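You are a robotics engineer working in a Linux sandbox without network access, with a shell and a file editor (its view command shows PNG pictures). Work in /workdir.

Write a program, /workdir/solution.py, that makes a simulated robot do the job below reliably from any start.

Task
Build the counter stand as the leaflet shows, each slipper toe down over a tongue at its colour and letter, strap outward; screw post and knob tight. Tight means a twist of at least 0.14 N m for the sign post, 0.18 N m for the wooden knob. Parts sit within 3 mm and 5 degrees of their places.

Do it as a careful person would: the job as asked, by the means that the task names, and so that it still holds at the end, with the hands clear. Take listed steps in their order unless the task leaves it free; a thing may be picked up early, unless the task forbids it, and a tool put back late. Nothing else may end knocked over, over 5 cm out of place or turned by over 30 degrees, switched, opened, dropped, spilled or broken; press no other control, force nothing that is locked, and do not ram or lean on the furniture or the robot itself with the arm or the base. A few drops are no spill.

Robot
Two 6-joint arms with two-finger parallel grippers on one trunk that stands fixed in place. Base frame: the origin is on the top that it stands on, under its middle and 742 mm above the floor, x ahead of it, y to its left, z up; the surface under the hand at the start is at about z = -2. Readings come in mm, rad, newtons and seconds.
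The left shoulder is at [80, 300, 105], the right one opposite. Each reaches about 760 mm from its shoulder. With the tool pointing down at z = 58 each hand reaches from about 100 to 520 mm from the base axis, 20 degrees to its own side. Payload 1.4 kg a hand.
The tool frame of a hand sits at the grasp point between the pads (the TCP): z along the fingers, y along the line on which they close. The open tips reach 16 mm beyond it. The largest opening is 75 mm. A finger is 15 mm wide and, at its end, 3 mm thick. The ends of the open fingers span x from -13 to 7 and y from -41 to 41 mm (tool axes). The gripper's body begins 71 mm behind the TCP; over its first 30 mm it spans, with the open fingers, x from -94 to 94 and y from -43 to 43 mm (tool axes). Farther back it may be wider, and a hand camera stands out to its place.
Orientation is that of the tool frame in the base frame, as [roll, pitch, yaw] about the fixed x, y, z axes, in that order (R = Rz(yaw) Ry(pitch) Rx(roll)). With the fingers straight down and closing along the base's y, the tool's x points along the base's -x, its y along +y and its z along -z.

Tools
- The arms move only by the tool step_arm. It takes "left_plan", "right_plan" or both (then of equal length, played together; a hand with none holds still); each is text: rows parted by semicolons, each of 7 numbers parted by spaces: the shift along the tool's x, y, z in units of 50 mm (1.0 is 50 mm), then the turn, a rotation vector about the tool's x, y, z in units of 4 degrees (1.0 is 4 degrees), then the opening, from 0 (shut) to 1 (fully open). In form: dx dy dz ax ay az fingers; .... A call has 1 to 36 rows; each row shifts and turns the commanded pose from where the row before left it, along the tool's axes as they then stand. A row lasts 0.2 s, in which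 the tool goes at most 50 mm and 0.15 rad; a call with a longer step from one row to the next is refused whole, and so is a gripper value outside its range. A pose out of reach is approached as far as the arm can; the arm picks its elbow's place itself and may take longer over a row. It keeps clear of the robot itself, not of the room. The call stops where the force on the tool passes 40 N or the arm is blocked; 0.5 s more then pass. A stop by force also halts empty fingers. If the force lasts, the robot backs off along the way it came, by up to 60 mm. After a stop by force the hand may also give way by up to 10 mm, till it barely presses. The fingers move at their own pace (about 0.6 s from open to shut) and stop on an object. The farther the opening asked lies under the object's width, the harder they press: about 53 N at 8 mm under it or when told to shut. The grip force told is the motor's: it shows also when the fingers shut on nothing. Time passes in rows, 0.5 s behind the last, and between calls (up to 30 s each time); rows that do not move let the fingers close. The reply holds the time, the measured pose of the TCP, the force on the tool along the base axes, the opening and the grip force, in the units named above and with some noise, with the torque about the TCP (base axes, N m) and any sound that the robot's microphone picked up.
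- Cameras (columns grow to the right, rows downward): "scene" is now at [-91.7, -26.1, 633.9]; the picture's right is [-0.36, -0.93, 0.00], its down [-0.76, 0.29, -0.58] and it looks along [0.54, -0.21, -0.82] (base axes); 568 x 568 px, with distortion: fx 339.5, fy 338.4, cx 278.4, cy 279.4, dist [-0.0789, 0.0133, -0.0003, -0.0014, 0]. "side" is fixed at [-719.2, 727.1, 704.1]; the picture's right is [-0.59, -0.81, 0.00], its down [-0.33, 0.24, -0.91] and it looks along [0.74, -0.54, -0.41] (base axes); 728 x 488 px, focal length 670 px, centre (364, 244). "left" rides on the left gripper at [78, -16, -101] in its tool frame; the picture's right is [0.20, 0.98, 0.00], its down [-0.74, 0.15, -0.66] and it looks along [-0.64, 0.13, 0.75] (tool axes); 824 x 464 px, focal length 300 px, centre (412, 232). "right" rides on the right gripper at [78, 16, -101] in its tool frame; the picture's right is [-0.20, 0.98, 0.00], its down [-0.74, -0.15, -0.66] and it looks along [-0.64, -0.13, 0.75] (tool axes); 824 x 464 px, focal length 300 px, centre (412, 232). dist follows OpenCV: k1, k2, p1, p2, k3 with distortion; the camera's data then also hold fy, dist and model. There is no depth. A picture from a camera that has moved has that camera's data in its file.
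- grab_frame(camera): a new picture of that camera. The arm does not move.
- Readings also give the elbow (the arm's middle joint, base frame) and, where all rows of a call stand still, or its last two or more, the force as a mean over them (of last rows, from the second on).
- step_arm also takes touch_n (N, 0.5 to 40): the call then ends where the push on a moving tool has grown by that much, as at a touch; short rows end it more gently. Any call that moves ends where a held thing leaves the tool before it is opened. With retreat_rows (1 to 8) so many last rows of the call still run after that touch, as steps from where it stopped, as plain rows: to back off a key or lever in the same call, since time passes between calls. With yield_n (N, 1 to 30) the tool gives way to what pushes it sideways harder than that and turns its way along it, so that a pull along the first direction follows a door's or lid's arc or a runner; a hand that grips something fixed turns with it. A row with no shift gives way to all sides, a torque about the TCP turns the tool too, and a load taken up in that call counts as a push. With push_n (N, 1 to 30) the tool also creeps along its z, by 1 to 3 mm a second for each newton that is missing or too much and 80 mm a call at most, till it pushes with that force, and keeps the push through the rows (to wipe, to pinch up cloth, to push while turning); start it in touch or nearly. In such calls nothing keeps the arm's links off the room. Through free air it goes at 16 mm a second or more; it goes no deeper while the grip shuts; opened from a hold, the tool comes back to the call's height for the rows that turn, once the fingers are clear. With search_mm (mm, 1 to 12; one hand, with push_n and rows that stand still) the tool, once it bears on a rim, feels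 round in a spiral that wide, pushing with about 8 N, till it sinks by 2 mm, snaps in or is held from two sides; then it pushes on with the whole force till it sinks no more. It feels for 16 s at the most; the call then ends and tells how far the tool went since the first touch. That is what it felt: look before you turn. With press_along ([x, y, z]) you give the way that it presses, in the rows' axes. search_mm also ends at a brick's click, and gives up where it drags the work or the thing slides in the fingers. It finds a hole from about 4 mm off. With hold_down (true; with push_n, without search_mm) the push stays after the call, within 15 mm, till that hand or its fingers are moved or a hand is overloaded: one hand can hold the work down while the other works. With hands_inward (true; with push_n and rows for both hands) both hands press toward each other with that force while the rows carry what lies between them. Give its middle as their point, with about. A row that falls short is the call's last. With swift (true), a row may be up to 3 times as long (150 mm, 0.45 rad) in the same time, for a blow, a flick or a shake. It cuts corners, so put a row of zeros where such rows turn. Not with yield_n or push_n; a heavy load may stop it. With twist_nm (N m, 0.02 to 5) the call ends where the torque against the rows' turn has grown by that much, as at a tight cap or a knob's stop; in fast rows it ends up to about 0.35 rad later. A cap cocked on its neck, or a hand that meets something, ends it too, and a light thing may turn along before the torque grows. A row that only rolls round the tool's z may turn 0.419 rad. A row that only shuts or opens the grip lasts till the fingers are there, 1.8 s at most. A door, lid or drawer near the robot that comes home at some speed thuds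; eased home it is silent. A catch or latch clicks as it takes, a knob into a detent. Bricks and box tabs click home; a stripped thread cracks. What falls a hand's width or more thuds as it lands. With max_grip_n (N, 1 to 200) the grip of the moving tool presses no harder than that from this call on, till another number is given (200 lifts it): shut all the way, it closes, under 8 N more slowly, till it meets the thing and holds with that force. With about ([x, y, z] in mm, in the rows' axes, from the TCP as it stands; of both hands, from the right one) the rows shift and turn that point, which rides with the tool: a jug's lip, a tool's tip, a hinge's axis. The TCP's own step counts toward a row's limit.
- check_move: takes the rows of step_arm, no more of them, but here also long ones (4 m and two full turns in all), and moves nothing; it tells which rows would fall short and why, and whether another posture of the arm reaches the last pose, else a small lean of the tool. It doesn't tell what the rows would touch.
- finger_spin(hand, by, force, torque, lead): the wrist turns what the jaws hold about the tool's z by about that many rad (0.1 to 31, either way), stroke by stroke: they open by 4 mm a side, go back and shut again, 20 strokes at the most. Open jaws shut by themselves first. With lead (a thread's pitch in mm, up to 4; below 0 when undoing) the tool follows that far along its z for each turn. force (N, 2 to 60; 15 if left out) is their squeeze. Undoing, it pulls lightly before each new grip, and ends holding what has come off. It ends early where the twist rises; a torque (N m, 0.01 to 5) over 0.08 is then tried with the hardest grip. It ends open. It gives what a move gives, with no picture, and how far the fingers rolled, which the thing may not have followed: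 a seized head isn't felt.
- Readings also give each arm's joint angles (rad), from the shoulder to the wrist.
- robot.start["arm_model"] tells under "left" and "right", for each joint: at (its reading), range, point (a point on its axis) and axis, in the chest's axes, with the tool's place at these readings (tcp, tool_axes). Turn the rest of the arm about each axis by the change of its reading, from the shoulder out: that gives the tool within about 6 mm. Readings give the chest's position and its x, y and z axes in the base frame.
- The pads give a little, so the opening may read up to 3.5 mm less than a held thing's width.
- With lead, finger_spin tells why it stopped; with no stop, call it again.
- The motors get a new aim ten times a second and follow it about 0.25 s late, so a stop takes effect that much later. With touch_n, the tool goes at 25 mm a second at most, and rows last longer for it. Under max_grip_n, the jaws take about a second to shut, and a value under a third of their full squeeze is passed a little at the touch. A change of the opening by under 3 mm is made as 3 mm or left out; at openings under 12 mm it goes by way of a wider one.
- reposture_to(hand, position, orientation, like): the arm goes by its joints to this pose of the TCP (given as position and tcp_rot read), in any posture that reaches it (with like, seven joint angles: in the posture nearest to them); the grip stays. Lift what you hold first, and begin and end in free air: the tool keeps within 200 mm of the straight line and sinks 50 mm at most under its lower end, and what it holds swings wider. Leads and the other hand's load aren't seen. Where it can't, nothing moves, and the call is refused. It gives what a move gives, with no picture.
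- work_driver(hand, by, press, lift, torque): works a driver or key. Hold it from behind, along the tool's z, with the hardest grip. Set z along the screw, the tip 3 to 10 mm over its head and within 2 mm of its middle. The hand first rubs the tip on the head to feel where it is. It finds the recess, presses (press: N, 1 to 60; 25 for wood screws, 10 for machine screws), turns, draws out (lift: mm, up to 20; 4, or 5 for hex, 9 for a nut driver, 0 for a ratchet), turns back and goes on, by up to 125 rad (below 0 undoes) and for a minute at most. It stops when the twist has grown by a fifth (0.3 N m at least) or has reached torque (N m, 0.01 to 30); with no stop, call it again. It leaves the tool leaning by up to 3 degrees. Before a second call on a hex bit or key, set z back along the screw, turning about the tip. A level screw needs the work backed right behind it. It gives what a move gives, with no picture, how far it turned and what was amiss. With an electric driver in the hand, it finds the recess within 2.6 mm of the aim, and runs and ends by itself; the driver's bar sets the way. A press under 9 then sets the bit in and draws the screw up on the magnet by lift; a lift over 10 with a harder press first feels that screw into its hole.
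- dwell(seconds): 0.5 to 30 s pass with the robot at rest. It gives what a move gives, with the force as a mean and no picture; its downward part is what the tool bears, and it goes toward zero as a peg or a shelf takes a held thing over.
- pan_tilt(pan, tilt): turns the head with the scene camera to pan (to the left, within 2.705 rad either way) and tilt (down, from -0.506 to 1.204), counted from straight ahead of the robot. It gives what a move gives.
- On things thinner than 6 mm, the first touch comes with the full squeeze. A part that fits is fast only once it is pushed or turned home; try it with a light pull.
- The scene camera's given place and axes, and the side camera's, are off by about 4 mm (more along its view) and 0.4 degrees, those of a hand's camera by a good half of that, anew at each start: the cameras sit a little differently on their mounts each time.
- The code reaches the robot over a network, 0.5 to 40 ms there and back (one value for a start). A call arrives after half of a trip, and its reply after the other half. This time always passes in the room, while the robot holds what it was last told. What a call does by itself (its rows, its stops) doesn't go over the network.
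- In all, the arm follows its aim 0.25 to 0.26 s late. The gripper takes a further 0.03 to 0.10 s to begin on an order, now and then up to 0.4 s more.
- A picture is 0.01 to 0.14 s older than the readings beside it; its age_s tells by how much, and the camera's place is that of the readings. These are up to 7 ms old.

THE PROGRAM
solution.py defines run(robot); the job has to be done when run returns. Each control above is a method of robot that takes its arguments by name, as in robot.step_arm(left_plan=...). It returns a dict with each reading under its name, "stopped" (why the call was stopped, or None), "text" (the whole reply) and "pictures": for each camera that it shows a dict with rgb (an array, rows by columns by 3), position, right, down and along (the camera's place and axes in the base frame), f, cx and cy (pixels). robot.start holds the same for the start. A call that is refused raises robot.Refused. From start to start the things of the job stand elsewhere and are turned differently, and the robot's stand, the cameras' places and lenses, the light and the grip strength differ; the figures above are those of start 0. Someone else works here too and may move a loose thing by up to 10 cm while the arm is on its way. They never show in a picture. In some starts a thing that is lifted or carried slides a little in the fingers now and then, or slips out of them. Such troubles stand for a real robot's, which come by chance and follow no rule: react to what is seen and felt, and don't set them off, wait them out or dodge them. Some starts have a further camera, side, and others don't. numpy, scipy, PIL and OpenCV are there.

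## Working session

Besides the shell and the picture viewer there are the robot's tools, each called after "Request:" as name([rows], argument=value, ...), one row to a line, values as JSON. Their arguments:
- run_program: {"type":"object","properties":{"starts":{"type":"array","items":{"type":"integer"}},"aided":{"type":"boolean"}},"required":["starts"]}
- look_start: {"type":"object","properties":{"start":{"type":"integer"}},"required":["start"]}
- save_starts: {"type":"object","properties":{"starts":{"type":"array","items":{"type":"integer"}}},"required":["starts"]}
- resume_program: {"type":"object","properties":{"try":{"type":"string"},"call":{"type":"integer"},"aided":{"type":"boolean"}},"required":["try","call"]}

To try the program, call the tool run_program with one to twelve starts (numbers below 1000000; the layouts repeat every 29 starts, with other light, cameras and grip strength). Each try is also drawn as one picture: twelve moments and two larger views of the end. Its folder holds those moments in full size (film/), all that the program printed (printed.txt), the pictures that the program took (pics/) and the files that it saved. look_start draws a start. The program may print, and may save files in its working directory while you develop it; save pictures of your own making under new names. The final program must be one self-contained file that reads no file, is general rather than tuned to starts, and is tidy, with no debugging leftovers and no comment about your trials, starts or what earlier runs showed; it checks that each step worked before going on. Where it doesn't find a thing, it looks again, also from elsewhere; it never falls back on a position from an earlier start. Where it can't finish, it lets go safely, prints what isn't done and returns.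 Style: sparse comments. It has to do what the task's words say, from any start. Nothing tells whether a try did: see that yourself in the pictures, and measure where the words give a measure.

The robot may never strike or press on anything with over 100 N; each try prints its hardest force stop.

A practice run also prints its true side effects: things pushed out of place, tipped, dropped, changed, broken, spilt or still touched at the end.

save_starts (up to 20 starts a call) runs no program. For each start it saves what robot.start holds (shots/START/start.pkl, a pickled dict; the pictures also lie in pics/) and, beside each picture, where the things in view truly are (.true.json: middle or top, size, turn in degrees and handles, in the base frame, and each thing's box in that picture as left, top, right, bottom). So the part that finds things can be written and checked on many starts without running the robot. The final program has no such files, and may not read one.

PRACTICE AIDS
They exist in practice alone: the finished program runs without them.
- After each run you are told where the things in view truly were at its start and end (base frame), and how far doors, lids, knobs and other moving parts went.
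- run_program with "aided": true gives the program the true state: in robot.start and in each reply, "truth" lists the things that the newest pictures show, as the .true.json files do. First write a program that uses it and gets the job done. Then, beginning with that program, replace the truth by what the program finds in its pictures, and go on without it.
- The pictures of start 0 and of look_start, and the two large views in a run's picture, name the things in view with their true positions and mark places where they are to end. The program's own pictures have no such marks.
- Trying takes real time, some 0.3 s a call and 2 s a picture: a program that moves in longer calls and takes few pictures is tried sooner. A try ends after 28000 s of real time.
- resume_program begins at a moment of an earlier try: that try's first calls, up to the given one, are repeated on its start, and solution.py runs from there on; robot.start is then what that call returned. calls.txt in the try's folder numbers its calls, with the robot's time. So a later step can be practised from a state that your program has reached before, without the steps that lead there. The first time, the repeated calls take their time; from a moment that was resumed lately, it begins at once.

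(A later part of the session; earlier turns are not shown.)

```bash
cd /workdir/dev; cat carry.py
```

```text
# Taking a part, passing it from hand to hand where the grip does not suit its place, and watching it.

STEADY = (0.6, 0.2, 0.6, 0.4, 1.5, 0.4)


class Goal:
    """A pose on the stand, reached straight down from rise above it, with room for a clockwise twist there."""

    def __init__(self, base, T, rise, cost, twist):
        self.base, self.local, self.rise, self.cost, self.twist = base, inv(base()) @ T, rise, cost, twist

    @property
    def T(self):
        return self.base() @ self.local


def offset(thing, T):
    return at(inv(T), thing.place[:3, 3])


def opening(width):
    return min(width + (12 if width < 10 else 16), 75)


def backed(W, way, far):
    """Tool poses drawn back along the fingers (way 0), straight up (1), or between the two."""
    d = way * UP - (1 - way) * W[..., :3, 2]
    out = W.copy()
    out[..., :3, 3] += far * d / (np.linalg.norm(d, axis=-1, keepdims=True) + 1e-9)
    return out


def price(arm, thing, W, widths, rise, lenient=0):
    """Cost of each tool pose for taking or leaving the thing there, and the best way to back off."""
    best, ways = np.full(len(W), np.inf), np.zeros(len(W))
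    for way in (0, 0.5, 1):
        q, room = arm.chain.ik(np.stack([W, backed(W, 1, rise / 2), backed(W, 1, rise), backed(W, way, 36)], 1))
        room, clear = room.min(1) + 0.012 * lenient, np.zeros(len(W))
        todo = (room > 0.01) & np.isinf(best) & (way == 0 or thing.name != "post")
        for width in np.unique(widths[todo]):
            i = np.flatnonzero(todo & (widths == width))
            space = arm.space(hand_balls(min(width + 10, 75), 7), [thing.name], True)
            gaps = space.gaps(q[i].reshape(-1, 6), 25).reshape(len(i), 4, 2, -1)
            gaps[:, :, 1, -2 * len(FINGER_BALLS):] = 8 + 8 * (gaps[:, :, 1, -2 * len(FINGER_BALLS):] - 8)
            clear[i] = gaps.min((1, 2, 3)) + lenient
        ok = todo & (clear > 8)
        best[ok], ways[ok] = 0.12 / (room[ok] + 0.03) + 5 / (clear[ok] - 5.5) + 0.3 * way, way
    return best, ways


class Carrier(Scout):
    HANDOVER = 3.0

    def goal(self, T, rise, cost=0.0, twist=0.0):
        return Goal(self.rig.cal.base, T, rise, cost, twist)

    def place_costs(self, arm, thing, G, widths, goals, lenient=0):
        W = np.concatenate([goal.T @ G for goal in goals])
        rise, widths = np.repeat([goal.rise for goal in goals], len(G))[:, None], np.tile(widths, len(goals))
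        cost, ways = price(arm, thing, W, widths, rise, lenient)
        for share, forfeit in ((0.5, np.inf), (1, 3), (1.5, 1), (2, 0.5)) if goals[0].twist else ():
            ok = np.isfinite(cost)
            W = np.concatenate([goal.T @ pose(rz(-goal.twist * share)) @ G for goal in goals])
            cost[ok] += np.where(np.isinf(price(arm, thing, W[ok], widths[ok], 0, lenient)[0]), forfeit, 0)
        return cost.reshape(len(goals), -1) + [[goal.cost] for goal in goals], ways.reshape(len(goals), -1)

    def sharing(self, thing, G, width):
        """Cost of each of the thing's grasps for a second hand, while one holds it by G."""
        if not hasattr(thing, "hands"):
            hands = [np.vstack([hand_balls(opening(w)), PALM_BALLS - [0, 0, 40, 0]]) for w in thing.widths]
            thing.hands = np.array([at(g, h[:, :3]) for g, h in zip(thing.grasps, hands)]), hands[0][:, 3]
        first = hand_balls(opening(width))
        facing = thing.grasps[:, :3, 2] @ G[:3, 2]
        cost, i = np.full(len(facing), np.inf), np.flatnonzero((facing < 0.5) & (thing.costs < MAKESHIFT))
        clear = ball_gaps(thing.hands[0][i], thing.hands[1], at(G, first[:, :3]), first[:, 3]).min((1, 2), initial=40)
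        cost[i] = np.where(clear > 9, 8 / np.maximum(clear - 5, 1) + np.maximum(facing[i], 0) * 3, np.inf)
        return cost + self.HANDOVER

    def values(self, thing, goals, depth):
        """For each arm and grasp, the cost of getting the thing to a goal with at most depth handovers."""
        some, like = thing.kinds
        values = [self.place_costs(arm, thing, thing.grasps[some], thing.widths[some], goals)[0].min(0)[like] + thing.costs
                  for arm in self.rig.arms]
        if depth and not hasattr(type(thing), "pairs"):
            type(thing).pairs = np.array([self.sharing(thing, G, w) for G, w in zip(thing.grasps, thing.widths)])
        for _ in range(depth):
            values = [np.minimum(values[k], (thing.pairs + values[1 - k]).min(1) + thing.costs) for k in (0, 1)]
        return values

    def bring(self, thing, goals):
        """Get the thing into a hand that can set it at one of the goals; gives that goal and the way to back off."""
        for _ in range(9):
            if not thing.hand:
                self.take(thing, goals)
                continue
            cost, ways = self.place_costs(thing.hand, thing, inv(thing.grip)[None], np.array([thing.width]), goals)
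            k = int(cost.argmin())
            note("bring", thing.name, thing.hand.name, cost.min())
            if cost.min() < 6 or not self.hand_over(thing, goals, cost.min()):
                if np.isfinite(cost.min()):
                    return goals[k], ways[k, 0]
                self.put_down(thing, goals)
        raise Trouble("no way to bring the %s to its place" % thing.name)

    def pick_costs(self, thing, goals):
        """Cost of the whole way to a goal for each arm and first grasp, and the ways to approach."""
        costs, ways = zip(*(price(arm, thing, thing.T @ thing.grasps, thing.widths, thing.lift) for arm in self.rig.arms))
        for depth in (0, 2):
            total = np.array(costs) + np.minimum(self.values(thing, goals, depth), MAKESHIFT + thing.costs) + thing.misses
            if total.min() < 7:
                break
        return total, np.array(ways)

    def take(self, thing, goals):
        rig, rack = self.rig, self.rig.things["rack"]
        holder = rack if thing in rack.seats else thing
        self.glance(holder)
        self.make_sure(holder)
        total, ways = self.pick_costs(thing, goals)
        k, g = np.unravel_index(total.argmin(), total.shape)
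        if thing.pad and holder is thing and total[k, g] > MAKESHIFT and thing.drags < 5 and self.drag(thing, goals):
            return
        if np.isinf(total[k, g]):
            holder.rough = True
            raise Trouble("neither hand can take the %s" % thing.name)
        arm, G, width, way = rig.arms[k], thing.grasps[g], thing.widths[g], ways[k, g]
        note("TAKE", thing.name, arm.name, "grasp", g, G[:3, 3], G[:3, 2], width, "cost", total[k, g], way)
        arm.opening = opening(width)
        arm.gap = max(arm.gap, arm.opening)
        planned = thing.T @ G
        self.approach(arm, planned, way)
        if self.glance(holder):
            return
        view = arm.look()
        rig.sight_base(view)
        rig.loosen(thing, [4, 4, 1.5, 2, 2, 5] if thing.fallen else thing.spread, thing.level_axes(thing.T))
        thing.misses[k] += 0.7 * (np.abs(thing.grasps - G).max((1, 2)) < 0.4)
        fit = rig.sight(thing, view, 0.7)
        if not fit.ok and fit.shown > 30:
            holder.rough = True
            return
        W = thing.T @ G
        if apart(W, planned)[0] > 12 or np.isinf(price(arm, thing, W[None], np.array([width]), thing.lift, 2)[0][0]):
            return
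        flat = np.ptp(at(thing.T, thing.points)[:, 2]) < 6
        squaring, width = thing.gripped(G, width)
        if self.close_on(arm, shifted(W, -3 * flat * UP), way, width, thing):
            rack.fill({tongue: seat for tongue, seat in rack.seats.items() if tongue is not thing})
            if thing.soft:
                arm.grip(12)
            self.attach(thing, arm, width, thing.T @ squaring)
            thing.source, thing.misses = thing.T, 0 * thing.misses
            arm.line(shifted(arm.T, thing.lift * thing.rising()), 9)
            if total[k, g] > MAKESHIFT:
                self.put_down(thing, goals)

    def approach(self, arm, W, way):
        poses = np.array([backed(W, way, far) for far in (60, 48, 36)])
        q, room = arm.chain.ik(poses)
        if ball_gaps(*arm.balls(np.vstack([q, arm.chain.ik(W)[0]])), *arm.other.balls()).min() < 50 and not arm.other.held:
            arm.other.park()
        self.travel(arm, q[np.argmax(np.where(room > 0, arm.space().clearance(q, 14), -99))])

    def travel(self, arm, q):
        if not arm.other.held and not arm.space().path(arm.q, q, 20, 25):
            arm.other.park()
        arm.goto(q)

    def close_on(self, arm, W, way, width, thing):
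        start, wide = arm.T, arm.opening
        stop = arm.trace([backed(W, way, 30), backed(W, way, 1.5)], 10)
        miss = at(inv(W), arm.T[:3, 3])
        if not stop and (abs(miss[1]) > 1 or np.linalg.norm(miss) > 2):
            stop = arm.line(W, 2)
        if not stop:
            arm.grip(thing.squeeze, 2 if thing.squeeze > 20 else 9)
        note("closed", arm.gap, width, arm.squeeze, miss, untwist(inv(W) @ arm.T) * [1, 1, 1, 57, 57, 57])
        if not stop and max(width - thing.give, 0.3 * width) < arm.gap < width + 5:
            return True
        arm.jaws(wide)
        arm.line(start)
        return False

    def attach(self, thing, arm, width, T):
        thing.hand, thing.width, thing.grip, arm.held = arm, width, inv(arm.T) @ T, thing
        thing.squash(inv(thing.grip), min(arm.gap / width, 1))

    def check_held(self, thing, spread=(2, 1, 2, 1.5, 3, 1.5), beside=None):
        rig = self.rig
        thing.squash(inv(thing.grip), min(thing.hand.gap / thing.width, 1))
        views = [thing.hand.look(), thing.hand.other.look()]
        for view in views:
            rig.sight_base(view)
            if beside:
                rig.sight(beside, view)
        rig.loosen(thing, spread)
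        fits = [rig.sight(thing, view) for view in views]
        if any(fit.ok for fit in fits) and all(fit.ok or fit.shown < 30 for fit in fits):
            return
        if thing.hand.gap < 0.3 * thing.width and not any(fit.ok for fit in fits):
            thing.hand.lose()
        self.seek_in_hand(thing, views)
        rig.loosen(thing, (5, 1, 5, 2, 6, 2))
        if not any([rig.sight(thing, view).ok for view in views[::-1]]):
            raise Trouble("the %s is not in the hand as expected" % thing.name)

    def seek_in_hand(self, thing, views):
        """Find how far the thing has swung and slid between the pads."""
        clues, tool = [(view, self.evidence(view, thing)) for view in views], thing.hand.T

        def slid(x):
            return pose(ry(x[2] * DEG), [x[0], 0, x[1]]) @ thing.grip

        def value(x):
            return sum(agreement(view, thing, tool @ slid(x), evidence)[0] for view, evidence in clues) - np.abs(x).sum() / 1500

        x = max(product((-10, 0, 10), (-10, 0, 10), range(-90, 91, 5)), key=value)
        for step in (4, 2):
            x = max((np.add(x, d) for d in product((-step, 0, step), repeat=3)), key=value)
        note("SLID", thing.name, x, value(x), value((0, 0, 0)))
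        thing.grip = slid(x)

    def release(self, thing, way, gap=None):
        arm = thing.hand
        arm.let_go()
        arm.jaws(gap or min(thing.width + 10, 75))
        self.withdraw(arm, way)

    def withdraw(self, arm, way):
        start, shares = arm.T, (0.3, 0.6, 1, 1, 1)
        anywhere = [shifted(start, 45 * unit(d)) for d in self.rig.rng.normal(size=(120, 3))]
        for poses in ([backed(start, way, far) for far in (36, 48, 60)], anywhere):
            q, room = arm.chain.ik(np.array([[blend(start, T, s) for s in shares] for T in poses]))
            clear = arm.space().clearance(q.reshape(-1, 6), 12).reshape(room.shape).sum(1)
            if room.min(1).max() > -0.02:
                return arm.line(poses[np.argmax(np.where(room.min(1) > -0.02, clear, -np.inf))], 12)

    def put_down(self, thing, goals=None):
        """Lay what a hand holds on a free spot from which it can be brought to the goals; the knob may go on the rack."""
        rig, arm, rack, n = self.rig, thing.hand, self.rig.things["rack"], 8000 if thing.swings else 3000
        rests = rig.rng.integers(int(isinstance(thing, Post)), len(thing.rests), n)
        T = np.tile(np.eye(4), (n, 1, 1))
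        T[:, :3, :3] = spin(2, rig.rng.uniform(0, 2 * np.pi, n))
        T[:, :3, 3] = rig.rng.uniform([140, -560, rig.floor + 1], [520, 560, rig.floor + 1], (n, 3))
        raised = (np.arange(n) < 600) & (rests == 0) & isinstance(thing, Knob) & (not rack.seats)
        T[raised, :3, 3] = at(rack.T, np.outer(rig.rng.integers(-2, 3, raised.sum()), [0, 40, 0]) + 23 * UP)
        T = T @ np.array([pose(p=at(rest, thing.middle) * [-1, -1, 0]) @ rest for rest in thing.rests])[rests]
        T[:, :3, :3] = T[:, :3, :3] @ spin(2, rig.rng.uniform(0, 2 * np.pi, n) * bool(thing.swings))
        room = np.where(raised, 11, self.room(thing, T))
        cost, ways = price(arm, thing, T @ inv(thing.grip), np.full(n, thing.width), 30, 2)
        cost += np.where(room > 10, 40 / np.maximum(room, 1), np.inf) + 4 * (rests > 0)
        order, kinds = np.argsort(cost + rig.rng.uniform(0, 2, n))[:np.isfinite(cost).sum()], rests - raised
        spots = np.array([k for kind in np.unique(kinds) for k in order[kinds[order] == kind][:30]], int)
        if not len(spots):
            raise Trouble("no room to put the %s down" % thing.name)
        values = self.values(thing, goals, 2) if goals else ()
        for k in spots if goals else ():
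            cost[k] += self.prospect(thing, T[k], values)
        k = spots[cost[spots].argmin()]
        note("PUT DOWN", thing.name, T[k, :3, 3], rests[k], cost[k])
        self.travel(arm, arm.chain.ik(shifted(T[k], 30 * UP) @ inv(thing.grip))[0])
        arm.line(shifted(T[k], -2 * UP) @ inv(thing.grip), 5)
        self.release(thing, ways[k])
        thing.T[2, 3] = T[k, 2, 3] - 1
        thing.rough, thing.fallen = not raised[k], rests[k] > 0 or isinstance(thing, Tongue)

    def drag(self, thing, goals):
        """Draw a flat thing that no hand can take to a better spot with the tips of the shut fingers; it trails behind them."""
        rig, n, best = self.rig, 3000, (np.inf,)
        ways = rig.rng.uniform(-120, 120, (n, 3)) * [1, 1, 0]
        top = at(thing.T, thing.pad) + 100 * UP
        top[2] -= min(ray_entry(solid, top, -UP[None], 0)[0] for solid in thing.solids(thing.T))
        askew = wrap(heading(top - at(thing.T, thing.middle)) - np.arctan2(ways[:, 1], ways[:, 0]))
        T = np.tile(np.eye(4), (3, n, 1, 1))
        for S, share in zip(T, (0.4, 0.7, 1)):
            S[:, :3, :3] = spin(2, 2 * np.arctan(np.tan(askew / 2) * np.exp(-share * np.linalg.norm(ways, axis=1) / 130)) - askew)
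            S[:, :3, 3] = top + share * ways
        T = T @ shifted(thing.T, -top)
        room, values, hand = self.room(thing, T).min(0), self.values(thing, goals, 2), hand_balls(0)
        W = np.tile(np.eye(4), (5, n, 1, 1))
        W[..., :3, :3] = R = Rot.from_euler("ZYZ", rig.rng.uniform([0, 115, 0], [360, 180, 360], (n, 3)) * DEG).as_matrix()
        tip = hand[(R[:, 2] @ hand[:, :3].T - hand[:, 3]).argmin(1)]
        for S, (share, rise) in zip(W, ((0, 30), (0, 0), (0.5, 0), (1, 0), (1, 30))):
            S[:, :3, 3] = top + share * ways + (rise + tip[:, 3:]) * UP - np.einsum("nij,nj->ni", R, tip[:, :3])
        for arm in (arm for arm in rig.arms if not arm.held):
            (q, reach), space = arm.chain.ik(W), arm.space(hand_balls(0, 12), [thing.name], True)
            for k in np.flatnonzero((reach.min(0) > 0.05) & (tip[:, 2] > 5) & (room > min(15, self.room(thing, thing.T))))[:150]:
                clear = space.clearance(q[:, k], 30).min()
                if clear > 10:
                    cost = self.prospect(thing, T[2, k], values) + 40 / (clear - 5) + 60 / (max(room[k], 0) + 5) + abs(np.linalg.norm(ways[k]) - 80) / 15
                    best = min(best, (cost + np.linalg.norm(T[2, k, :3, 3] - arm.chain.foot) / 50, k, arm))
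        if np.isinf(best[0]):
            return False
        _, k, arm = best
        note("DRAG", thing.name, arm.name, best[0], ways[k], W[0, k, :3, 2], thing.T[:3, 3], T[2, k, :3, 3], heading(thing.T[:3, 1]), heading(T[2, k, :3, 1]))
        arm.grip(20)
        self.approach(arm, W[1, k], 1)
        arm.trace([W[0, k], W[1, k]], 8)
        arm.trace([W[1, k], W[3, k], W[3, k], W[4, k]], 6, np.outer([3, 3, 0, 0], -UP) + np.outer([0, 2.5, 0, 0], unit(ways[k])))
        thing.T, thing.rough, thing.drags = T[2, k], True, thing.drags + 1
        return True

    def room(self, thing, T):
        """How far the thing at these poses is from all others, and from the end of what is known to be table."""
        P = thing.cloud[:, :3] @ np.swapaxes(T[..., :3, :3], -1, -2) + T[..., None, :3, 3]
        solids = self.rig.arms[0].space(ignore=[thing.name]).solids
        inside = 30 - (P[..., :2] @ self.rig.table[:, :2].T + self.rig.table[:, 2]).max((-1, -2))
        return np.min([inside] + [(solid_distance(s, P) - thing.cloud[:, 3]).min(-1) for s in solids], 0)

    def prospect(self, thing, T, values):
        """Cost of taking the thing from T once the stand is full."""
        self.rig.fixed["slippers"] = [drum(self.rig.cal.base(), 114, 0, 166)]
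        costs = [(price(arm, thing, T @ thing.grasps, thing.widths, thing.lift)[0] + v).min() for arm, v in zip(self.rig.arms, values)]
        del self.rig.fixed["slippers"]
        return min(50, *costs)

    def meetings(self, thing, G):
        """Postures in which the hand that has the thing offers it so that the other can take it by G, best first."""
        giver, taker, rng, n = thing.hand, thing.hand.other, self.rig.rng, 12000
        T = np.tile(np.eye(4), (n, 1, 1))
        T[:, :3, :3] = Rot.random(n, rng).as_matrix()
        T[:, :3, 3] = rng.uniform([170, -130, 110], [480, 130, 380], (n, 3)) - T[:, :3, :3] @ thing.middle
        back = pose(p=[0, 0, -55])
        (qa, ra), (qb, rb) = (arm.chain.ik(np.stack([T @ g, T @ g @ back], 1)) for arm, g in ((giver, inv(thing.grip)), (taker, G)))
        room = np.minimum(ra.min(1), rb.min(1))
        cost = 0.25 / np.maximum(room, 0.01) + travel(qa[:, 0], giver.q) / 900 + T[:, 2, 3] / 300
        found = []
        spaces = [giver.space(alone=True), taker.space(hand_balls(75), alone=True)]
        for i in [i for i in np.argsort(cost)[:120] if room[i] > 0.08]:
            if min(space.clearance(q[i], 31).min() for space, q in zip(spaces, (qa, qb))) > 30:
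                both = [arm_balls(arm.chain, q[i, 0], PALM_BALLS[:2]) for arm, q in ((giver, qa), (taker, qb))]
                if ball_gaps(both[0][0], wary(both[0][1]), both[1][0], wary(both[1][1])).min() > 25:
                    found.append((cost[i], qa[i, 0]))
                    break
        return found

    def hand_over(self, thing, goals, limit):
        rig, giver, taker = self.rig, thing.hand, thing.hand.other
        total = self.sharing(thing, inv(thing.grip), thing.width) + self.values(thing, goals, 1)[rig.arms.index(taker)]
        best = (limit + 1, None, None)
        for g in np.argsort(total)[:40]:
            if total[g] + 1.5 < best[0]:
                best = min([best] + [(total[g] + cost, g, q) for cost, q in self.meetings(thing, thing.grasps[g])], key=lambda b: b[0])
        _, g, q = best
        if g is None:
            return False
        G, width = thing.grasps[g], thing.widths[g]
        note("PASS", thing.name, "to", taker.name, g, G[:3, 3], G[:3, 2], width, total[g], best[0])
        if ball_gaps(*giver.balls(q), *taker.balls()).min() < 40:
            taker.park()
        self.travel(giver, q)
        taker.opening = opening(width + 4)
        taker.gap = max(taker.gap, taker.opening)
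        taker.goto(taker.chain.ik(backed(thing.place @ G, 0, 55))[0])
        self.check_held(thing)
        T = thing.place
        if np.isinf(self.sharing(thing, inv(thing.grip), thing.width - 8)[g]) or taker.chain.ik(T @ G)[1] < 0:
            return True
        if thing.soft:
            giver.grip(thing.squeeze)
        if self.close_on(taker, T @ G, 0, width, thing):
            giver.held = None
            if thing.soft:
                for arm, force in ((taker, 14), (giver, 3), (giver, 1)):
                    arm.grip(force)
                giver.jaws(thing.width + 2)
            giver.jaws(opening(thing.width))
            if thing.soft:
                taker.grip(8)
            self.attach(thing, taker, width, T)
            giver.line(backed(giver.T, 0, 55), 14)
            self.check_held(thing)
        return True

    def watch(self, arm, points, names, postures):
        """Bring the idle hand's camera to where it sees the points from another side than the working hand's does."""
        rig, watcher, middle = self.rig, arm.other, np.mean(points, 0)
        own, (P, r) = unit(middle - arm.camera()[:3, 3]), arm.balls(np.array(postures))
        avoid = P, r + 25
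        q, C = (a[:900] for a in watcher.viewpoints(points, 140, 480, 0, 70, count=20000))
        room = watcher.space()
        room.other = avoid
        q, C = np.vstack([watcher.q, q]), np.vstack([[watcher.camera()], C])
        free = np.concatenate([room.clearance(some, 27) > 26 for some in np.array_split(q, len(q) // 60 + 1)])
        stay, free[0] = free[0] and watcher.frames(points), True
        q, eyes = q[free], C[free, :3, 3]
        far = np.linalg.norm(middle - eyes, axis=1)
        rays = (middle - eyes) / far[:, None]
        cost = far / 150 + 2.5 * (rays @ own) ** 2 + travel(q, watcher.q) / 1500
        cost += 3 * np.maximum(0.4 - np.abs(rays @ arm.T[:3, 1]), 0)
        cost[0] += -0.8 if stay else 99
        body = arm_balls(arm.chain, arm.q, hand_balls(arm.gap))
        order = np.argsort(cost)[:150]
        q, cost = q[order], cost[order] + [5 * (1 - rig.visible(eye, points, body, names).mean()) for eye in eyes[order]]
        note("watch", len(free), free.sum(), cost.min())
        if not (stay and order[cost.argmin()] == 0) and not watcher.take_best(q[order != 0], cost[order != 0], 24):
            watcher.park()
```

```bash
cd /workdir/dev; sed -n 1,330p arm.py
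```

```text
# The arms: self-calibration on the base's labels, motion with the joints' friction allowed for, and looking.

class Trouble(Exception):
    pass


def note(*what):  # DEV
    pass  # DEV


def gravity_torque(chain, q):
    Rs, ps = chain.frames(q)
    roots = [chain.foot] + ps[:5]
    masses = [(1, 1.47, [0, 0, -132]), (2, 0.98, [-125, 0, -6]), (3, 0.47, [-20, 0, 55]), (4, 0.4, [35, 0, 0]),
              (5, 0.7, [-86, 0, 41])]
    torque = np.zeros(np.shape(q))
    for k, mass, where in masses:
        p = ps[k] + Rs[k] @ np.array(where, float)
        for j in range(1, k + 1):
            d, a = p - roots[j], Rs[j][..., AXIS[j]]
            torque[..., j] += mass * 9.81e-3 * (d[..., 0] * a[..., 1] - d[..., 1] * a[..., 0])
    return torque


class Calibration:
    """Kalman filter over each arm's joint offsets, passing errors, camera mount, sag and stance, the base's pose, and
    the errors in the poses of the part in the hand and of one part at rest."""

    ARM = np.r_[0.015, 0.015, 0.02, 0.05, 0.04, 0.04, 8e-4, 1e-3, 1e-3, 1.2e-3, 1.5e-3, 1.5e-3, [0.1] * 3,
                1.6, 1.6, 3, [0.003] * 3, 0, 4e-4, 8e-4, 1.5e-3, 0, 0, 2, 2, 1.5, 0.007, 0.016, 0]
    OFFSET, PASSING, SHIFT, MOUNT, SAG, STANCE = map(slice, (0, 6, 12, 15, 21, 27), (6, 12, 15, 21, 27, 33))
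    BASE, HELD, RESTING = slice(66, 70), slice(70, 76), slice(76, 82)

    def __init__(self):
        self.x, self.spread = np.zeros(82), np.r_[self.ARM, self.ARM, np.zeros(16)]
        self.P = np.diag(self.spread ** 2)

    def part(self, arm, which, x=None):
        return (self.x if x is None else x)[arm.slot:][which]

    def base(self, x=None):
        x = (self.x if x is None else x)[self.BASE]
        return pose(rz(x[3]), x[:3])

    def reset(self, slot, cover, value=0):
        self.P[slot], self.P[:, slot] = 0, 0
        self.x[slot], self.P[slot, slot] = value, cover

    def set_base(self, T, spread):
        self.reset(self.BASE, np.diag(np.square(spread)), [*T[:3, 3], heading(T[:3, 0])])

    def moved(self, arm, amount):
        i, keep = arm.slot + np.r_[self.PASSING, self.SHIFT], np.exp(-amount / 0.5 - np.repeat([0.1, 0], [6, 3]))
        self.x[i] *= keep
        self.P[i] *= keep[:, None]
        self.P[:, i] *= keep
        self.P[i, i] += (1 - keep ** 2) * self.spread[i] ** 2

    def shake_base(self, far):
        self.P[self.BASE, self.BASE] += np.diag([far, far, 0, far / 130]) ** 2

    def distrust(self, arm):
        i = arm.slot + np.r_[self.SHIFT]
        self.spread[i] = 2.0
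        self.P[i, i] += 25

    def slopes(self, predict, x):
        guess = inv(predict(x))
        return np.array([untwist(guess @ predict(x + d)) for d in np.eye(len(x)) * 1e-5]).T / 1e-5

    def doubt(self, predict):
        J = self.slopes(predict, self.x)
        return J @ self.P @ J.T

    def update(self, predict, seen, fit, floor=0.0, gate=np.inf):
        noise = np.linalg.inv(fit.info + np.diag([1e-3] * 3 + [3.0] * 3))
        x, further, noise = self.x, noise @ fit.pull, noise + floor
        for _ in range(2):
            J = self.slopes(predict, x)
            miss = untwist(inv(predict(x)) @ seen) + further + J @ (x - self.x)
            S = np.linalg.inv(J @ self.P @ J.T + noise)
            K = self.P @ J.T @ S
            x = self.x + K @ miss
        self.surprise = miss @ S @ miss
        if self.surprise > gate:
            return False
        A = np.eye(len(x)) - K @ J
        self.x, self.P = x, A @ self.P @ A.T + K @ noise @ K.T
        return True


class Drive:
    """Learns how far each joint stays off its aim: friction, which grows with the load, and a bias."""

    def __init__(self):
        self.x = np.array([[3.6, 4, 0.5, 7, 7.5, 6.8], [0, 1.05, 1.65, 2, 4, 0], [0] * 6, [0] * 6]).T * 1e-3
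        spread = np.array([[1, 1.5, 1, 2, 1.5, 1.5], [0, 0.2, 0.3, 1, 2, 0], [0, 0.5, 0.9, 2, 2, 0], [1, 1.5, 1.5, 2, 1, 1]])
        self.P = np.array([np.diag(np.square(s * 1e-3)) for s in spread.T])

    def lag(self, load):
        return self.x[:, 0] + self.x[:, 1] * np.abs(load)

    def bias(self, load):
        return self.x[:, 2] * load + self.x[:, 3]

    def learn(self, way, load, off):
        for j in np.flatnonzero(way):
            h, P = np.array([-way[j], -way[j] * abs(load[j]), load[j], 1]), self.P[j]
            P[3, 3] += 0.0004 ** 2
            gain = P @ h / (h @ P @ h + 0.003 ** 2)
            self.x[j] += gain * np.clip(off[j] - h @ self.x[j], -0.01, 0.01)
            P -= np.outer(gain, h @ P)


class Arm:
    SAG = np.array([0, 0.6, 0.5, 5.7, 3.0, 0]) * 1e-3
    PLAY = np.array([2.5, 0.6, 0.4, 0.4, 0.8, 0.6]) * 1e-3
    STIFFNESS = np.array([80, 80, 80, 10, 10, 10]) * 1e3

    def __init__(self, rig, name):
        self.rig, self.name, self.chain, self.motors = rig, name, Chain(name), Chain(name)
        self.slot, self.drive = 0 if name == "left" else len(Calibration.ARM), Drive()
        self.slack, self.held, self.cast, self.opening = np.zeros(6), None, None, 75.0
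        self.read(rig.robot.start)
        self.aim, self.last = self.reading.copy(), self.reading.copy()
        self.blank = View(rig.robot.start["pictures"][name])
        self.told_mount = inv(self.motors.fk(self.reading)) @ self.blank.told
        self.set_limits()

    def read(self, reply):
        T = pose(Rot.from_euler("xyz", reply[self.name + "_tcp_rot"]).as_matrix(), reply[self.name + "_position"])
        s = self.motors.side
        q = (np.delete(reply[self.name + "_joint angles"], 2) - [0, 0, 0, 0, np.pi / 2, 0]) * [s, 1, 1, 1, -s, s]
        F, w = self.motors.fk(q), np.array([0.01, 0.01, 0.01, 1.5, 1.5, 1.5])
        J, miss = self.motors.jac(q) * w[:, None], np.r_[T[:3, 3] - F[:3, 3], rotvec(T[:3, :3] @ F[:3, :3].T)] * w
        self.reading = q + np.linalg.solve(J.T @ J + np.eye(6), J.T @ miss)
        self.load = gravity_torque(self.motors, self.reading)
        self.gap, self.squeeze = reply[self.name + "_finger_gap"], reply[self.name + "_finger_force"]
        self.force, self.torque = (np.array(reply[self.name + k]) for k in ("_contact_force", "_torque"))

    def set_limits(self):
        offset = self.rig.cal.part(self, Calibration.OFFSET)
        self.chain.lo = self.motors.lo + np.maximum(offset, -0.02) + [0.02, 0.02, 0.2, 0.02, 0.02, 0.02]
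        self.chain.hi = self.motors.hi + np.minimum(offset, 0.02) - 0.02

    def error(self, q, x=None, load=None):
        cal = self.rig.cal
        offset, passing, sag = (cal.part(self, which, x) for which in (cal.OFFSET, cal.PASSING, cal.SAG))
        load = gravity_torque(self.motors, q) if load is None else load
        return offset + passing + (self.SAG + sag) * load + np.tanh(load / 0.05) * [0, 0, 0, 0, 0.0015, 0]

    def mount(self, x=None):
        return self.told_mount @ twist(self.rig.cal.part(self, Calibration.MOUNT, x))

    def stance(self, x=None):
        cal = self.rig.cal
        return shifted(twist(cal.part(self, cal.STANCE, x)), self.chain.foot + cal.part(self, cal.SHIFT, x))

    @property
    def q(self):
        return self.reading + self.slack + self.error(self.reading, None, self.load)

    def tool(self, x=None):
        T = self.motors.fk(self.reading + self.slack + self.error(self.reading, x, self.load))
        return self.stance(x) @ shifted(T, -self.chain.foot)

    T = property(tool)

    def camera(self, x=None):
        return self.tool(x) @ self.mount(x)

    @property
    def other(self):
        return self.rig.arms[self.name == "left"]

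    def body(self):
        hand = hand_balls(self.gap)
        return np.vstack([hand, self.held.balls(self.held.grip)]) if self.held else hand

    def balls(self, q=None):
        P, r = arm_balls(self.chain, self.q if q is None else q, self.body())
        return P.reshape(-1, 3), np.resize(wary(r), P.size // 3)

    def space(self, hand=None, ignore=(), alone=False):
        solids = [s for name, group in self.rig.solids().items() if name not in ignore for s in group]
        return Space(self.chain, self.body() if hand is None else hand, solids, None if alone else self.other.balls(),
                     self.rig.floor)

    def rows(self, aims):
        Ts = self.motors.fk(np.vstack([self.aim, aims]))
        rows = [np.r_[untwist(inv(a) @ b) / [50, 50, 50, 4 * DEG, 4 * DEG, 4 * DEG], self.opening / 75]
                for a, b in zip(Ts, Ts[1:])]
        return {self.name + "_plan": ";".join(" ".join("%.6f" % v for v in row) for row in rows)}

    def allowed(self, aims):
        aims = np.clip(aims, self.motors.lo, self.motors.hi)[::-1][::len(aims) // 36 + 1][::-1]
        return "short by" not in self.rig.robot.check_move(**self.rows(aims))["text"]

    def send(self, aims, rest=1, **options):
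        """Play motor aims as rows; tells why the arm stopped, if it did."""
        aims = np.clip(np.reshape(aims, (-1, 6)), self.motors.lo, self.motors.hi)
        steps = [self.aim]
        for aim in aims:
            steps += self.split(steps[-1], aim)
        steps = steps[1:] + steps[-1:] * rest
        for i in range(0, len(steps), 36):
            part = np.array(steps[i:i + 36])
            reply = self.rig.call("step_arm", **self.rows(part), **options)
            stop = reply["stopped"] or ("out of reach" if "out of reach" in reply["text"] else None)
            self.aim = part[-1]
            if "commanded pose is now the measured" in reply["text"]:
                self.aim = self.reading.copy()
            elif stop:
                self.anchor()
            self.track(part[:0] if stop else part)
            if stop:
                note(self.name, stop)
                if self.held and "left the tool" in stop:
                    self.lose()
                return stop
        return None

    def let_go(self):
        thing, self.held = self.held, None
        thing.T, thing.hand = thing.place, None
        thing.squash(np.eye(4), 1)
        return thing

    def lose(self):
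        thing = self.let_go()
        thing.lost = True
        raise Trouble("the %s slipped out of the fingers" % thing.name)

    def split(self, a, b):
        far, turn = apart(*self.motors.fk(np.array([a, b])))
        return [b] if far < 49 and turn < 0.147 else self.split(a, (a + b) / 2) + self.split((a + b) / 2, b)

    def anchor(self):
        """Command the pose where the arm stands, since rows count from the commanded pose."""
        self.aim = np.clip(self.reading, self.motors.lo, self.motors.hi)
        T = self.motors.fk(self.aim)
        try:
            self.rig.call("reposture_to", hand=self.name, position=T[:3, 3].tolist(),
                          orientation=Rot.from_matrix(T[:3, :3]).as_euler("xyz").tolist(),
                          like=list(self.rig.reply[self.name + "_joint angles"]))
        except self.rig.robot.Refused as refusal:
            note("anchor refused", refusal)

    def yields(self, q, force, point):
        """How far the joints give under a force at a point of the tool."""
        return self.motors.jac(q).T @ np.r_[force, cross(self.motors.fk(q)[:3, :3] @ point, force)] / self.STIFFNESS

    def droop(self, q):
        return self.yields(q, -self.held.weight * UP, at(self.held.grip, self.held.middle)) if self.held else np.zeros(6)

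    def track(self, aims):
        amount, lag, bias = 0, 1.4 * self.drive.lag(self.load), self.drive.bias(self.load) + self.droop(self.reading)
        self.way = np.zeros(6)
        for aim in [*aims, None]:
            now = self.reading
            if aim is not None:
                aim = aim + bias
                now = np.clip(self.last, aim - lag, aim + lag)
                self.way = np.sign(aim - now) * (np.abs(aim - now) > 0.9 * lag)
            self.slack = np.clip(self.slack - (now - self.last), -self.PLAY, self.PLAY)
            amount += np.linalg.norm(now - self.last)
            self.last = now
        self.rig.cal.moved(self, amount)
        self.chain.stance = self.stance()

    def learn(self):
        """After a free move; a great miss means that the robot cut the rows short."""
        off, lag = self.reading - self.aim - self.droop(self.reading), 1.5 * self.drive.lag(self.load) + 0.003
        excess = off - np.clip(off, self.drive.bias(self.load) - lag, self.drive.bias(self.load) + lag)
        far, turn = apart(*self.motors.fk(np.array([self.reading, self.reading - excess])))
        if far > 4 or turn > 0.02:
            note("DESYNC", self.name, off * 1000, far, turn)
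            self.anchor()
        elif np.abs(excess).max() < 0.008:
            self.drive.learn(self.way, self.load, off)

    def aims_for(self, qs):
        """Motor aims that lead each joint by its friction, so that the links pass through qs."""
        qs = np.array(qs)
        before, loads = np.vstack([self.q, qs[:-1]]), gravity_torque(self.motors, qs)
        lags, biases = self.drive.lag(loads), self.drive.bias(loads) + [self.droop(q) for q in qs]
        lead, slack, aims = np.clip((self.aim + biases[0] - self.reading) / lags[0], -1, 1), self.slack, []
        for q, step, lag in zip(qs - self.error(qs, None, loads) - biases, qs - before, lags):
            share = np.clip(np.abs(step) / 0.0015, 0, 1)
            lead = lead + share * (np.sign(step) - lead)
            slack = slack + share * (-np.sign(step) * self.PLAY - slack)
            aims.append(q - slack + lead * lag)
        return np.array(aims)

    def follow(self, way):
        qs, pace = [], 34 if self.held else 44
        for a, b in zip(way, way[1:]):
            Ts = self.chain.fk(np.linspace(a, b, 7))
            length = 6 * max(max(d, t * 320) for d, t in map(apart, Ts, Ts[1:]))
            qs += [a + (b - a) * s for s in eased(max(length, travel(a, b) / 2), pace)]
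        aims = self.aims_for(qs)
        if not self.allowed(aims):
            return False
        if self.send(aims):
            raise Trouble("the %s arm was stopped on its way" % self.name)
        self.learn()
        return True

    def goto(self, q):
        space = self.space()
        for margin, rounds in ((24, 100), (14, 200), (7, 400)):
            way = space.path(self.q, q, margin, rounds)
            if way and self.follow(way):
                return
        raise Trouble("no clear way for the %s arm" % self.name)

    def through(self, Ts, forces=(), point=(0, 0, 0), trim=0, **options):
        """Pass through the poses, bearing with the forces at a point of the tool."""
        qs, room = self.chain.ik(np.array(Ts))
        if room.min() < -0.03:
            raise Trouble("out of the %s arm's reach" % self.name)
        aims = self.aims_for(qs) + trim
        for aim, q, force in zip(aims, qs, forces):
            aim += self.yields(q, force, point)
        return self.send(aims, **options)

    def line(self, T, pace=15.0):
        return self.trace([T], pace)

    def trace(self, Ts, pace, forces=None, point=(0, 0, 0), trim=0):
```

```bash
cd /workdir/dev; sed -n 331,572p arm.py
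```

```text
        Ts, forces = [self.T, *Ts], np.vstack([0 * UP, np.zeros((len(Ts), 3)) if forces is None else forces])
        ramps = np.linalg.norm(np.diff(forces, axis=0) * [4, 4, 1], axis=1)
        marks = np.cumsum([0] + [max(far, turn * 200, ramp, 1e-3) for (far, turn), ramp in zip(map(apart, Ts, Ts[1:]), ramps)])
        where = np.interp(eased(marks[-1], pace) * marks[-1], marks, np.arange(len(Ts))) - 1e-9
        forces = np.array([np.interp(where, np.arange(len(Ts)), f) for f in forces.T]).T
        return self.through([blend(Ts[int(s)], Ts[int(s) + 1], s % 1) for s in where], forces, point, trim)

    def settle(self, T, within, point, tries):
        """Come down to T again and again, allowing for the miss of the time before; gives that allowance."""
        goal, start = self.chain.ik(np.array([T, shifted(T, 4 * UP)]))[0]
        way, load = np.where(goal > start, 1, -1), gravity_torque(self.motors, goal)
        lag = self.drive.lag(load)
        lead = plain = way * (lag + self.PLAY) - self.error(goal) - self.drive.bias(load) - self.droop(goal)
        for k in range(tries):
            wound = start + lead - way * (2.8 * lag + 2 * self.PLAY)
            first = start + lead - way * 0.5 * lag
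            self.send([wound, wound, *(first + (goal + lead - first) * s for s in (0, 0.4, 0.7, 0.9, 1))])
            miss = at(self.T, point) - at(T, point)
            note("   settle", way, (goal - self.q) * 1000, (self.aim - self.reading) * 1000, miss)
            if np.linalg.norm(miss * [1, 1, 0.5]) < within:
                break
            lead = lead + (goal - self.q) * (1 if k == 0 else 0.6)
        return lead - plain

    def jaws(self, gap, rest=2, **options):
        self.opening = float(np.clip(gap, 0, 75))
        return self.send([], rest, **options)

    def grip(self, force, rows=3):
        """Soft things give as the fingers meet them, which may end the call early."""
        return self.jaws(0, rows, max_grip_n=force) and self.jaws(0, rows, max_grip_n=force)

    def look(self):
        pic = self.rig.robot.grab_frame(camera=self.name)["pictures"][self.name]
        view = View(pic, self.cast)
        for hull in hand_hulls(self.chain.side, self.gap):
            view.hide(at(inv(self.mount()), hull))
        view.T, view.arm = self.camera(), self
        view.balls = arm_balls(self.other.chain, self.other.q, hand_balls(self.other.gap))
        self.rig.record(view, pic, self)  # DEV
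        return view

    def fit_mount(self):
        view = self.look()
        view.hidden[:], view.T = False, np.eye(4)
        fit = Fit(finger_outline(self.chain.side, self.gap), view, inv(self.mount()), variance([3, 3, 3, 0.3, 0.3, 0.3]), 16)
        note(self.name, "mount", fit.share, fit.x)
        return fit.share > 0.6 and self.rig.cal.update(lambda x: inv(self.mount(x)), fit.T, fit)

    def viewpoints(self, points, near, far, low=40, high=90, toward=None, count=6000):
        """Postures from which all the points show in the hand's picture."""
        rng, middle = self.rig.rng, np.mean(points, 0)
        turn = rng.uniform(-np.pi, np.pi, count) if toward is None else toward[0] + toward[1] * rng.uniform(-1, 1, count)
        R = spin(2, turn) @ spin(1, (90 + rng.uniform(low, high, count)) * DEG) @ spin(2, rng.uniform(-np.pi, np.pi, count))
        C = np.tile(np.eye(4), (count, 1, 1))
        C[:, :3, 3] = middle - R[:, :, 2] * rng.uniform(near, far, (count, 1))
        C[:, :3, :3] = R @ spin(1, rng.uniform(-0.5, 0.5, count)) @ spin(0, rng.uniform(-0.5, -0.1, count))
        q, room = self.chain.ik(C @ inv(self.mount()))
        q, C = q[room > 0.05], C[room > 0.05]
        ok = self.frames(points, C)
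        return q[ok], C[ok]

    def frames(self, points, C=None):
        C = self.camera() if C is None else C
        self.blank.hidden[:] = False
        for hull in hand_hulls(self.chain.side, self.gap):
            self.blank.hide(at(inv(self.mount()), hull), 8)
        P = (points - C[..., None, :3, 3]) @ C[..., :3, :3]
        return (self.blank.shows(self.blank.pixels(P), 12) & (P[..., 2] > 50)).all(-1)

    def take_best(self, q, cost, margin):
        space, order = self.space(), np.argsort(cost)[:2000]
        for i in range(0, len(order), 40):
            some = q[order[i:i + 40]]
            for goal in some[space.clearance(some) > margin][:1]:
                way = space.path(self.q, goal, min(margin, 22), 80)
                if way and self.follow(way):
                    return True
        return False

    def fold(self):
        lifted, folded = self.q, self.parked()
        lifted[1], folded[0] = -0.1, lifted[0]
        self.follow([self.q, lifted, folded, self.parked()])

    def park(self):
        if travel(self.q, self.parked()) > 30:
            self.goto(self.parked())

    def parked(self):
        return np.array([-self.chain.side * 1.2, -0.5, 1.5, 1.2, 0, 0])


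def eased(length, pace):
    """Shares of a way, in steps of at most pace, with a gentle start and end."""
    for n in range(1, 400):
        k = np.arange(n)
        speed = np.minimum(np.minimum((k + 1) / 2, ((n - k) / 4) ** 1.4), 1)
        if speed.sum() * pace >= length:
            break
    return np.cumsum(speed) / speed.sum()


class Rig:
    def __init__(self, robot):
        self.robot, self.cal, self.rng = robot, Calibration(), np.random.default_rng(1)
        self.arms = [Arm(self, "left"), Arm(self, "right")]
        self.reply, self.free_slots, self.resting, self.head = robot.start, list(range(6)), None, np.eye(4)
        self.cal.set_base(pose(p=[2000, 0, BASE_H]), [1] * 4)
        tongues = [Tongue("tongue %d" % (k + 1)) for k in range(6)]
        slippers = [Slipper("%s slipper %d" % (colour, k % 2 + 1), colour) for k, (colour, _) in enumerate(PLACES)]
        self.things = {t.name: t for t in [Rack(tongues), *tongues, *slippers, Sign(), Post(), Knob(), Leaflet()]}
        self.fixed = {"mast": [drum(pose(), 62, -20, 130), drum(pose(p=[-45, 0, 0]), 65, 130, 800)],
                      "plates": [box(pose(p=[61, y, 0]), [43, 80, 18]) for y in (-265, 265)]}

    @property
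    def floor(self):
        return self.cal.base()[2, 3] - BASE_H

    def record(self, *a):  # DEV
        pass  # DEV

    def call(self, name, **arguments):
        self.reply = getattr(self.robot, name)(**arguments)
        for arm in self.arms:
            arm.read(self.reply)
        return self.reply

    def solids(self):
        out = dict(self.fixed, base=[drum(self.cal.base(), BASE_R, -BASE_H, 0)])
        out.update({name: t.solids(t.T) for name, t in self.things.items() if t.T is not None and not t.hand})
        return out

    def visible(self, eye, P, balls, names, colour=None):
        """Which points are neither behind something else nor in front of something of the same colour."""
        D = P - eye
        ok = np.ones(len(P), bool)
        groups = [(t.name, t.colour, t.solids(t.place)) for t in self.things.values() if t.T is not None and not t.lost]
        for owner, shade, solids in groups + [("base", None, [drum(self.cal.base(), BASE_R, -BASE_H, 0)])]:
            alike = colour is not None and (shade == colour or {shade, colour} == {"wood", "orange"})
            for solid in solids * (owner not in names):
                ok &= ray_entry(solid, eye, D, 1.0 if shade else -1.0) > (9 if alike else 1)
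        C, r = balls[0] - eye, balls[1] + 1
        t = np.clip(D @ C.T / (D * D).sum(1)[:, None], 0, 1)
        return ok & ((C * C).sum(1) - 2 * t * (D @ C.T) + t * t * (D * D).sum(1)[:, None] > r * r).all(1)

    def screened(self, outline, T, view, names, colour):
        def seen(eye):
            groups = outline(eye)
            ok = self.visible(view.T[:3, 3], at(T, np.vstack([g[1] for g in groups])), view.balls, names, colour)
            parts = np.split(ok, np.cumsum([len(g[1]) for g in groups]))
            return [(g[0], *(a[k] for a in g[1:])) for g, k in zip(groups, parts) if k.any()]
        return seen

    def fit(self, thing, view, guess, prior, reach=6):
        names = [t.name for t in (thing, *thing.seats)]
        return Fit(self.screened(thing.outline, guess, view, names, thing.colour), view, guess, prior, reach)

    def loosen(self, thing, spread, pivot=np.eye(4)):
        """Take the thing's pose as unsure: about the TCP if it is held, else about pivot."""
        if thing.hand:
            self.cal.reset(self.cal.HELD, variance(spread, inv(thing.grip)))
        else:
            self.cal.reset(self.cal.RESTING, variance(spread, pivot))
            self.resting = thing

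    def update(self, view, place, fit, floor=0.0, gate=60):
        cal, before = self.cal, inv(self.cal.base())
        ok = cal.update(lambda x: inv(view.arm.camera(x)) @ place(x), inv(view.T) @ fit.T, fit, floor, gate)
        for arm in self.arms:
            arm.chain.stance = arm.stance()
            if arm.held:
                arm.held.grip = arm.held.grip @ twist(cal.x[cal.HELD])
        for thing in self.things.values():
            if thing.mounted:
                thing.T = cal.base() @ before @ thing.T
        if self.resting:
            self.resting.T = self.resting.T @ twist(cal.x[cal.RESTING])
        cal.x[cal.HELD] = cal.x[cal.RESTING] = 0
        return ok

    def sight(self, thing, view, share=0.5):
        """Correct the poses of a loosened thing and of the arms by a picture from a hand that has not moved since."""
        cal, arm = self.cal, view.arm

        def place(x):
            if thing.hand:
                return thing.hand.tool(x) @ thing.grip @ twist(x[cal.HELD])
            return (cal.base(x) @ inv(cal.base()) @ thing.T if thing.mounted else thing.T) @ twist(x[cal.RESTING])

        view.T = arm.camera()
        prior = cal.doubt(lambda x: inv(arm.camera(x)) @ place(x)) + thing.vagueness
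        floor = thing.vagueness + (variance([1, 0, 1, 0, 3, 0], inv(thing.grip)) if thing.soft and arm is thing.hand else 0)
        trials = [view.project(at(thing.place @ twist(d), thing.cloud[:, :3])) for d in (0 * prior[0], *np.linalg.cholesky(prior).T)]
        reach = 2 + 2 * np.sqrt(np.square(trials[1:] - trials[0]).sum((0, 2)))[view.shows(trials[0])].max(initial=2)
        fit = self.fit(thing, view, thing.place, 2 * prior, min(reach, 16))
        fit.ok = fit.met > 12 and fit.share > share and self.update(view, place, fit, floor)
        note("  sight", thing.name, arm.name, fit.ok, fit.shown, fit.share, round(reach), fit.x * [1, 1, 1, 57, 57, 57, 1], cal.surprise)
        return fit

    def sight_base(self, view, rough=False):
        guess, view.T = self.cal.base(), view.arm.camera()
        if rough:
            guess = seek_base(view, guess, 110, [0])[1] if self.free_slots else guess
            outline = self.screened(base_outline([]), self.cal.base(), view, ["base"], None)
            guess = Fit(outline, view, guess, variance([15, 15, 15, 4, 4, 4]), 12).T
        prior = variance([5, 5, 5, 1, 1, 1] if rough else [2, 2, 2, 0.3, 0.3, 0.3])
        fit = Fit(self.screened(base_outline(self.free_slots), self.cal.base(), view, ["base"], None), view, guess, prior, 4)
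        floor = variance([0.08] * 3 + [0.03] * 3)
        ok = fit.met > 25 and fit.share > 0.6 and self.update(view, self.cal.base, fit, floor, 45)
        if not ok and fit.shown > 60 and not rough:
            return self.sight_base(view, True)
        for far in (1, 30):
            if not ok and fit.met > 60 and fit.share > 0.8:
                self.cal.distrust(view.arm)
                self.cal.shake_base(far)
                ok = self.update(view, self.cal.base, fit, floor, 45)
        note("  base", view.arm.name, ok, round(fit.met), fit.share, fit.x * [1, 1, 1, 57, 57, 57, 1], getattr(self.cal, "surprise", 0))
        return ok

    def observe(self, arms, *things):
        """Look through the hands' cameras; tells for each thing whether it showed about where it was expected."""
        views = [arm.look() for arm in arms]
        for view in views:
            self.sight_base(view)
        return [any([self.sight(thing, view).ok for view in views]) for thing in things]

    def calibrate(self, arm, count=6):
        points, used = at(self.cal.base(), ring(70, 0, 6)[0]), []
        for _ in range(count + 4):
            q, C = arm.viewpoints(points, 190, 420, 25, 90, count=20000)
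            away = C[:, :3, 3] - self.cal.base()[:3, 3]
            cost = np.linalg.norm(away, axis=1) + 0.5 * np.hypot(away[:, 0], away[:, 1]) + 0.1 * travel(q, arm.q)
            if used:
                cost -= 130 * np.min([np.linalg.norm((q - u) * [1, 1.5, 1.5, 1, 1, 0.7], axis=1) for u in used], 0)
            if arm.take_best(q, cost, 45 if len(used) < 2 else 30) and self.sight_base(arm.look(), True):
                used.append(arm.q)
            if len(used) == count:
                break
        arm.set_limits()
        if len(used) < 3:
            raise Trouble("the %s hand's camera does not find the base" % arm.name)
```

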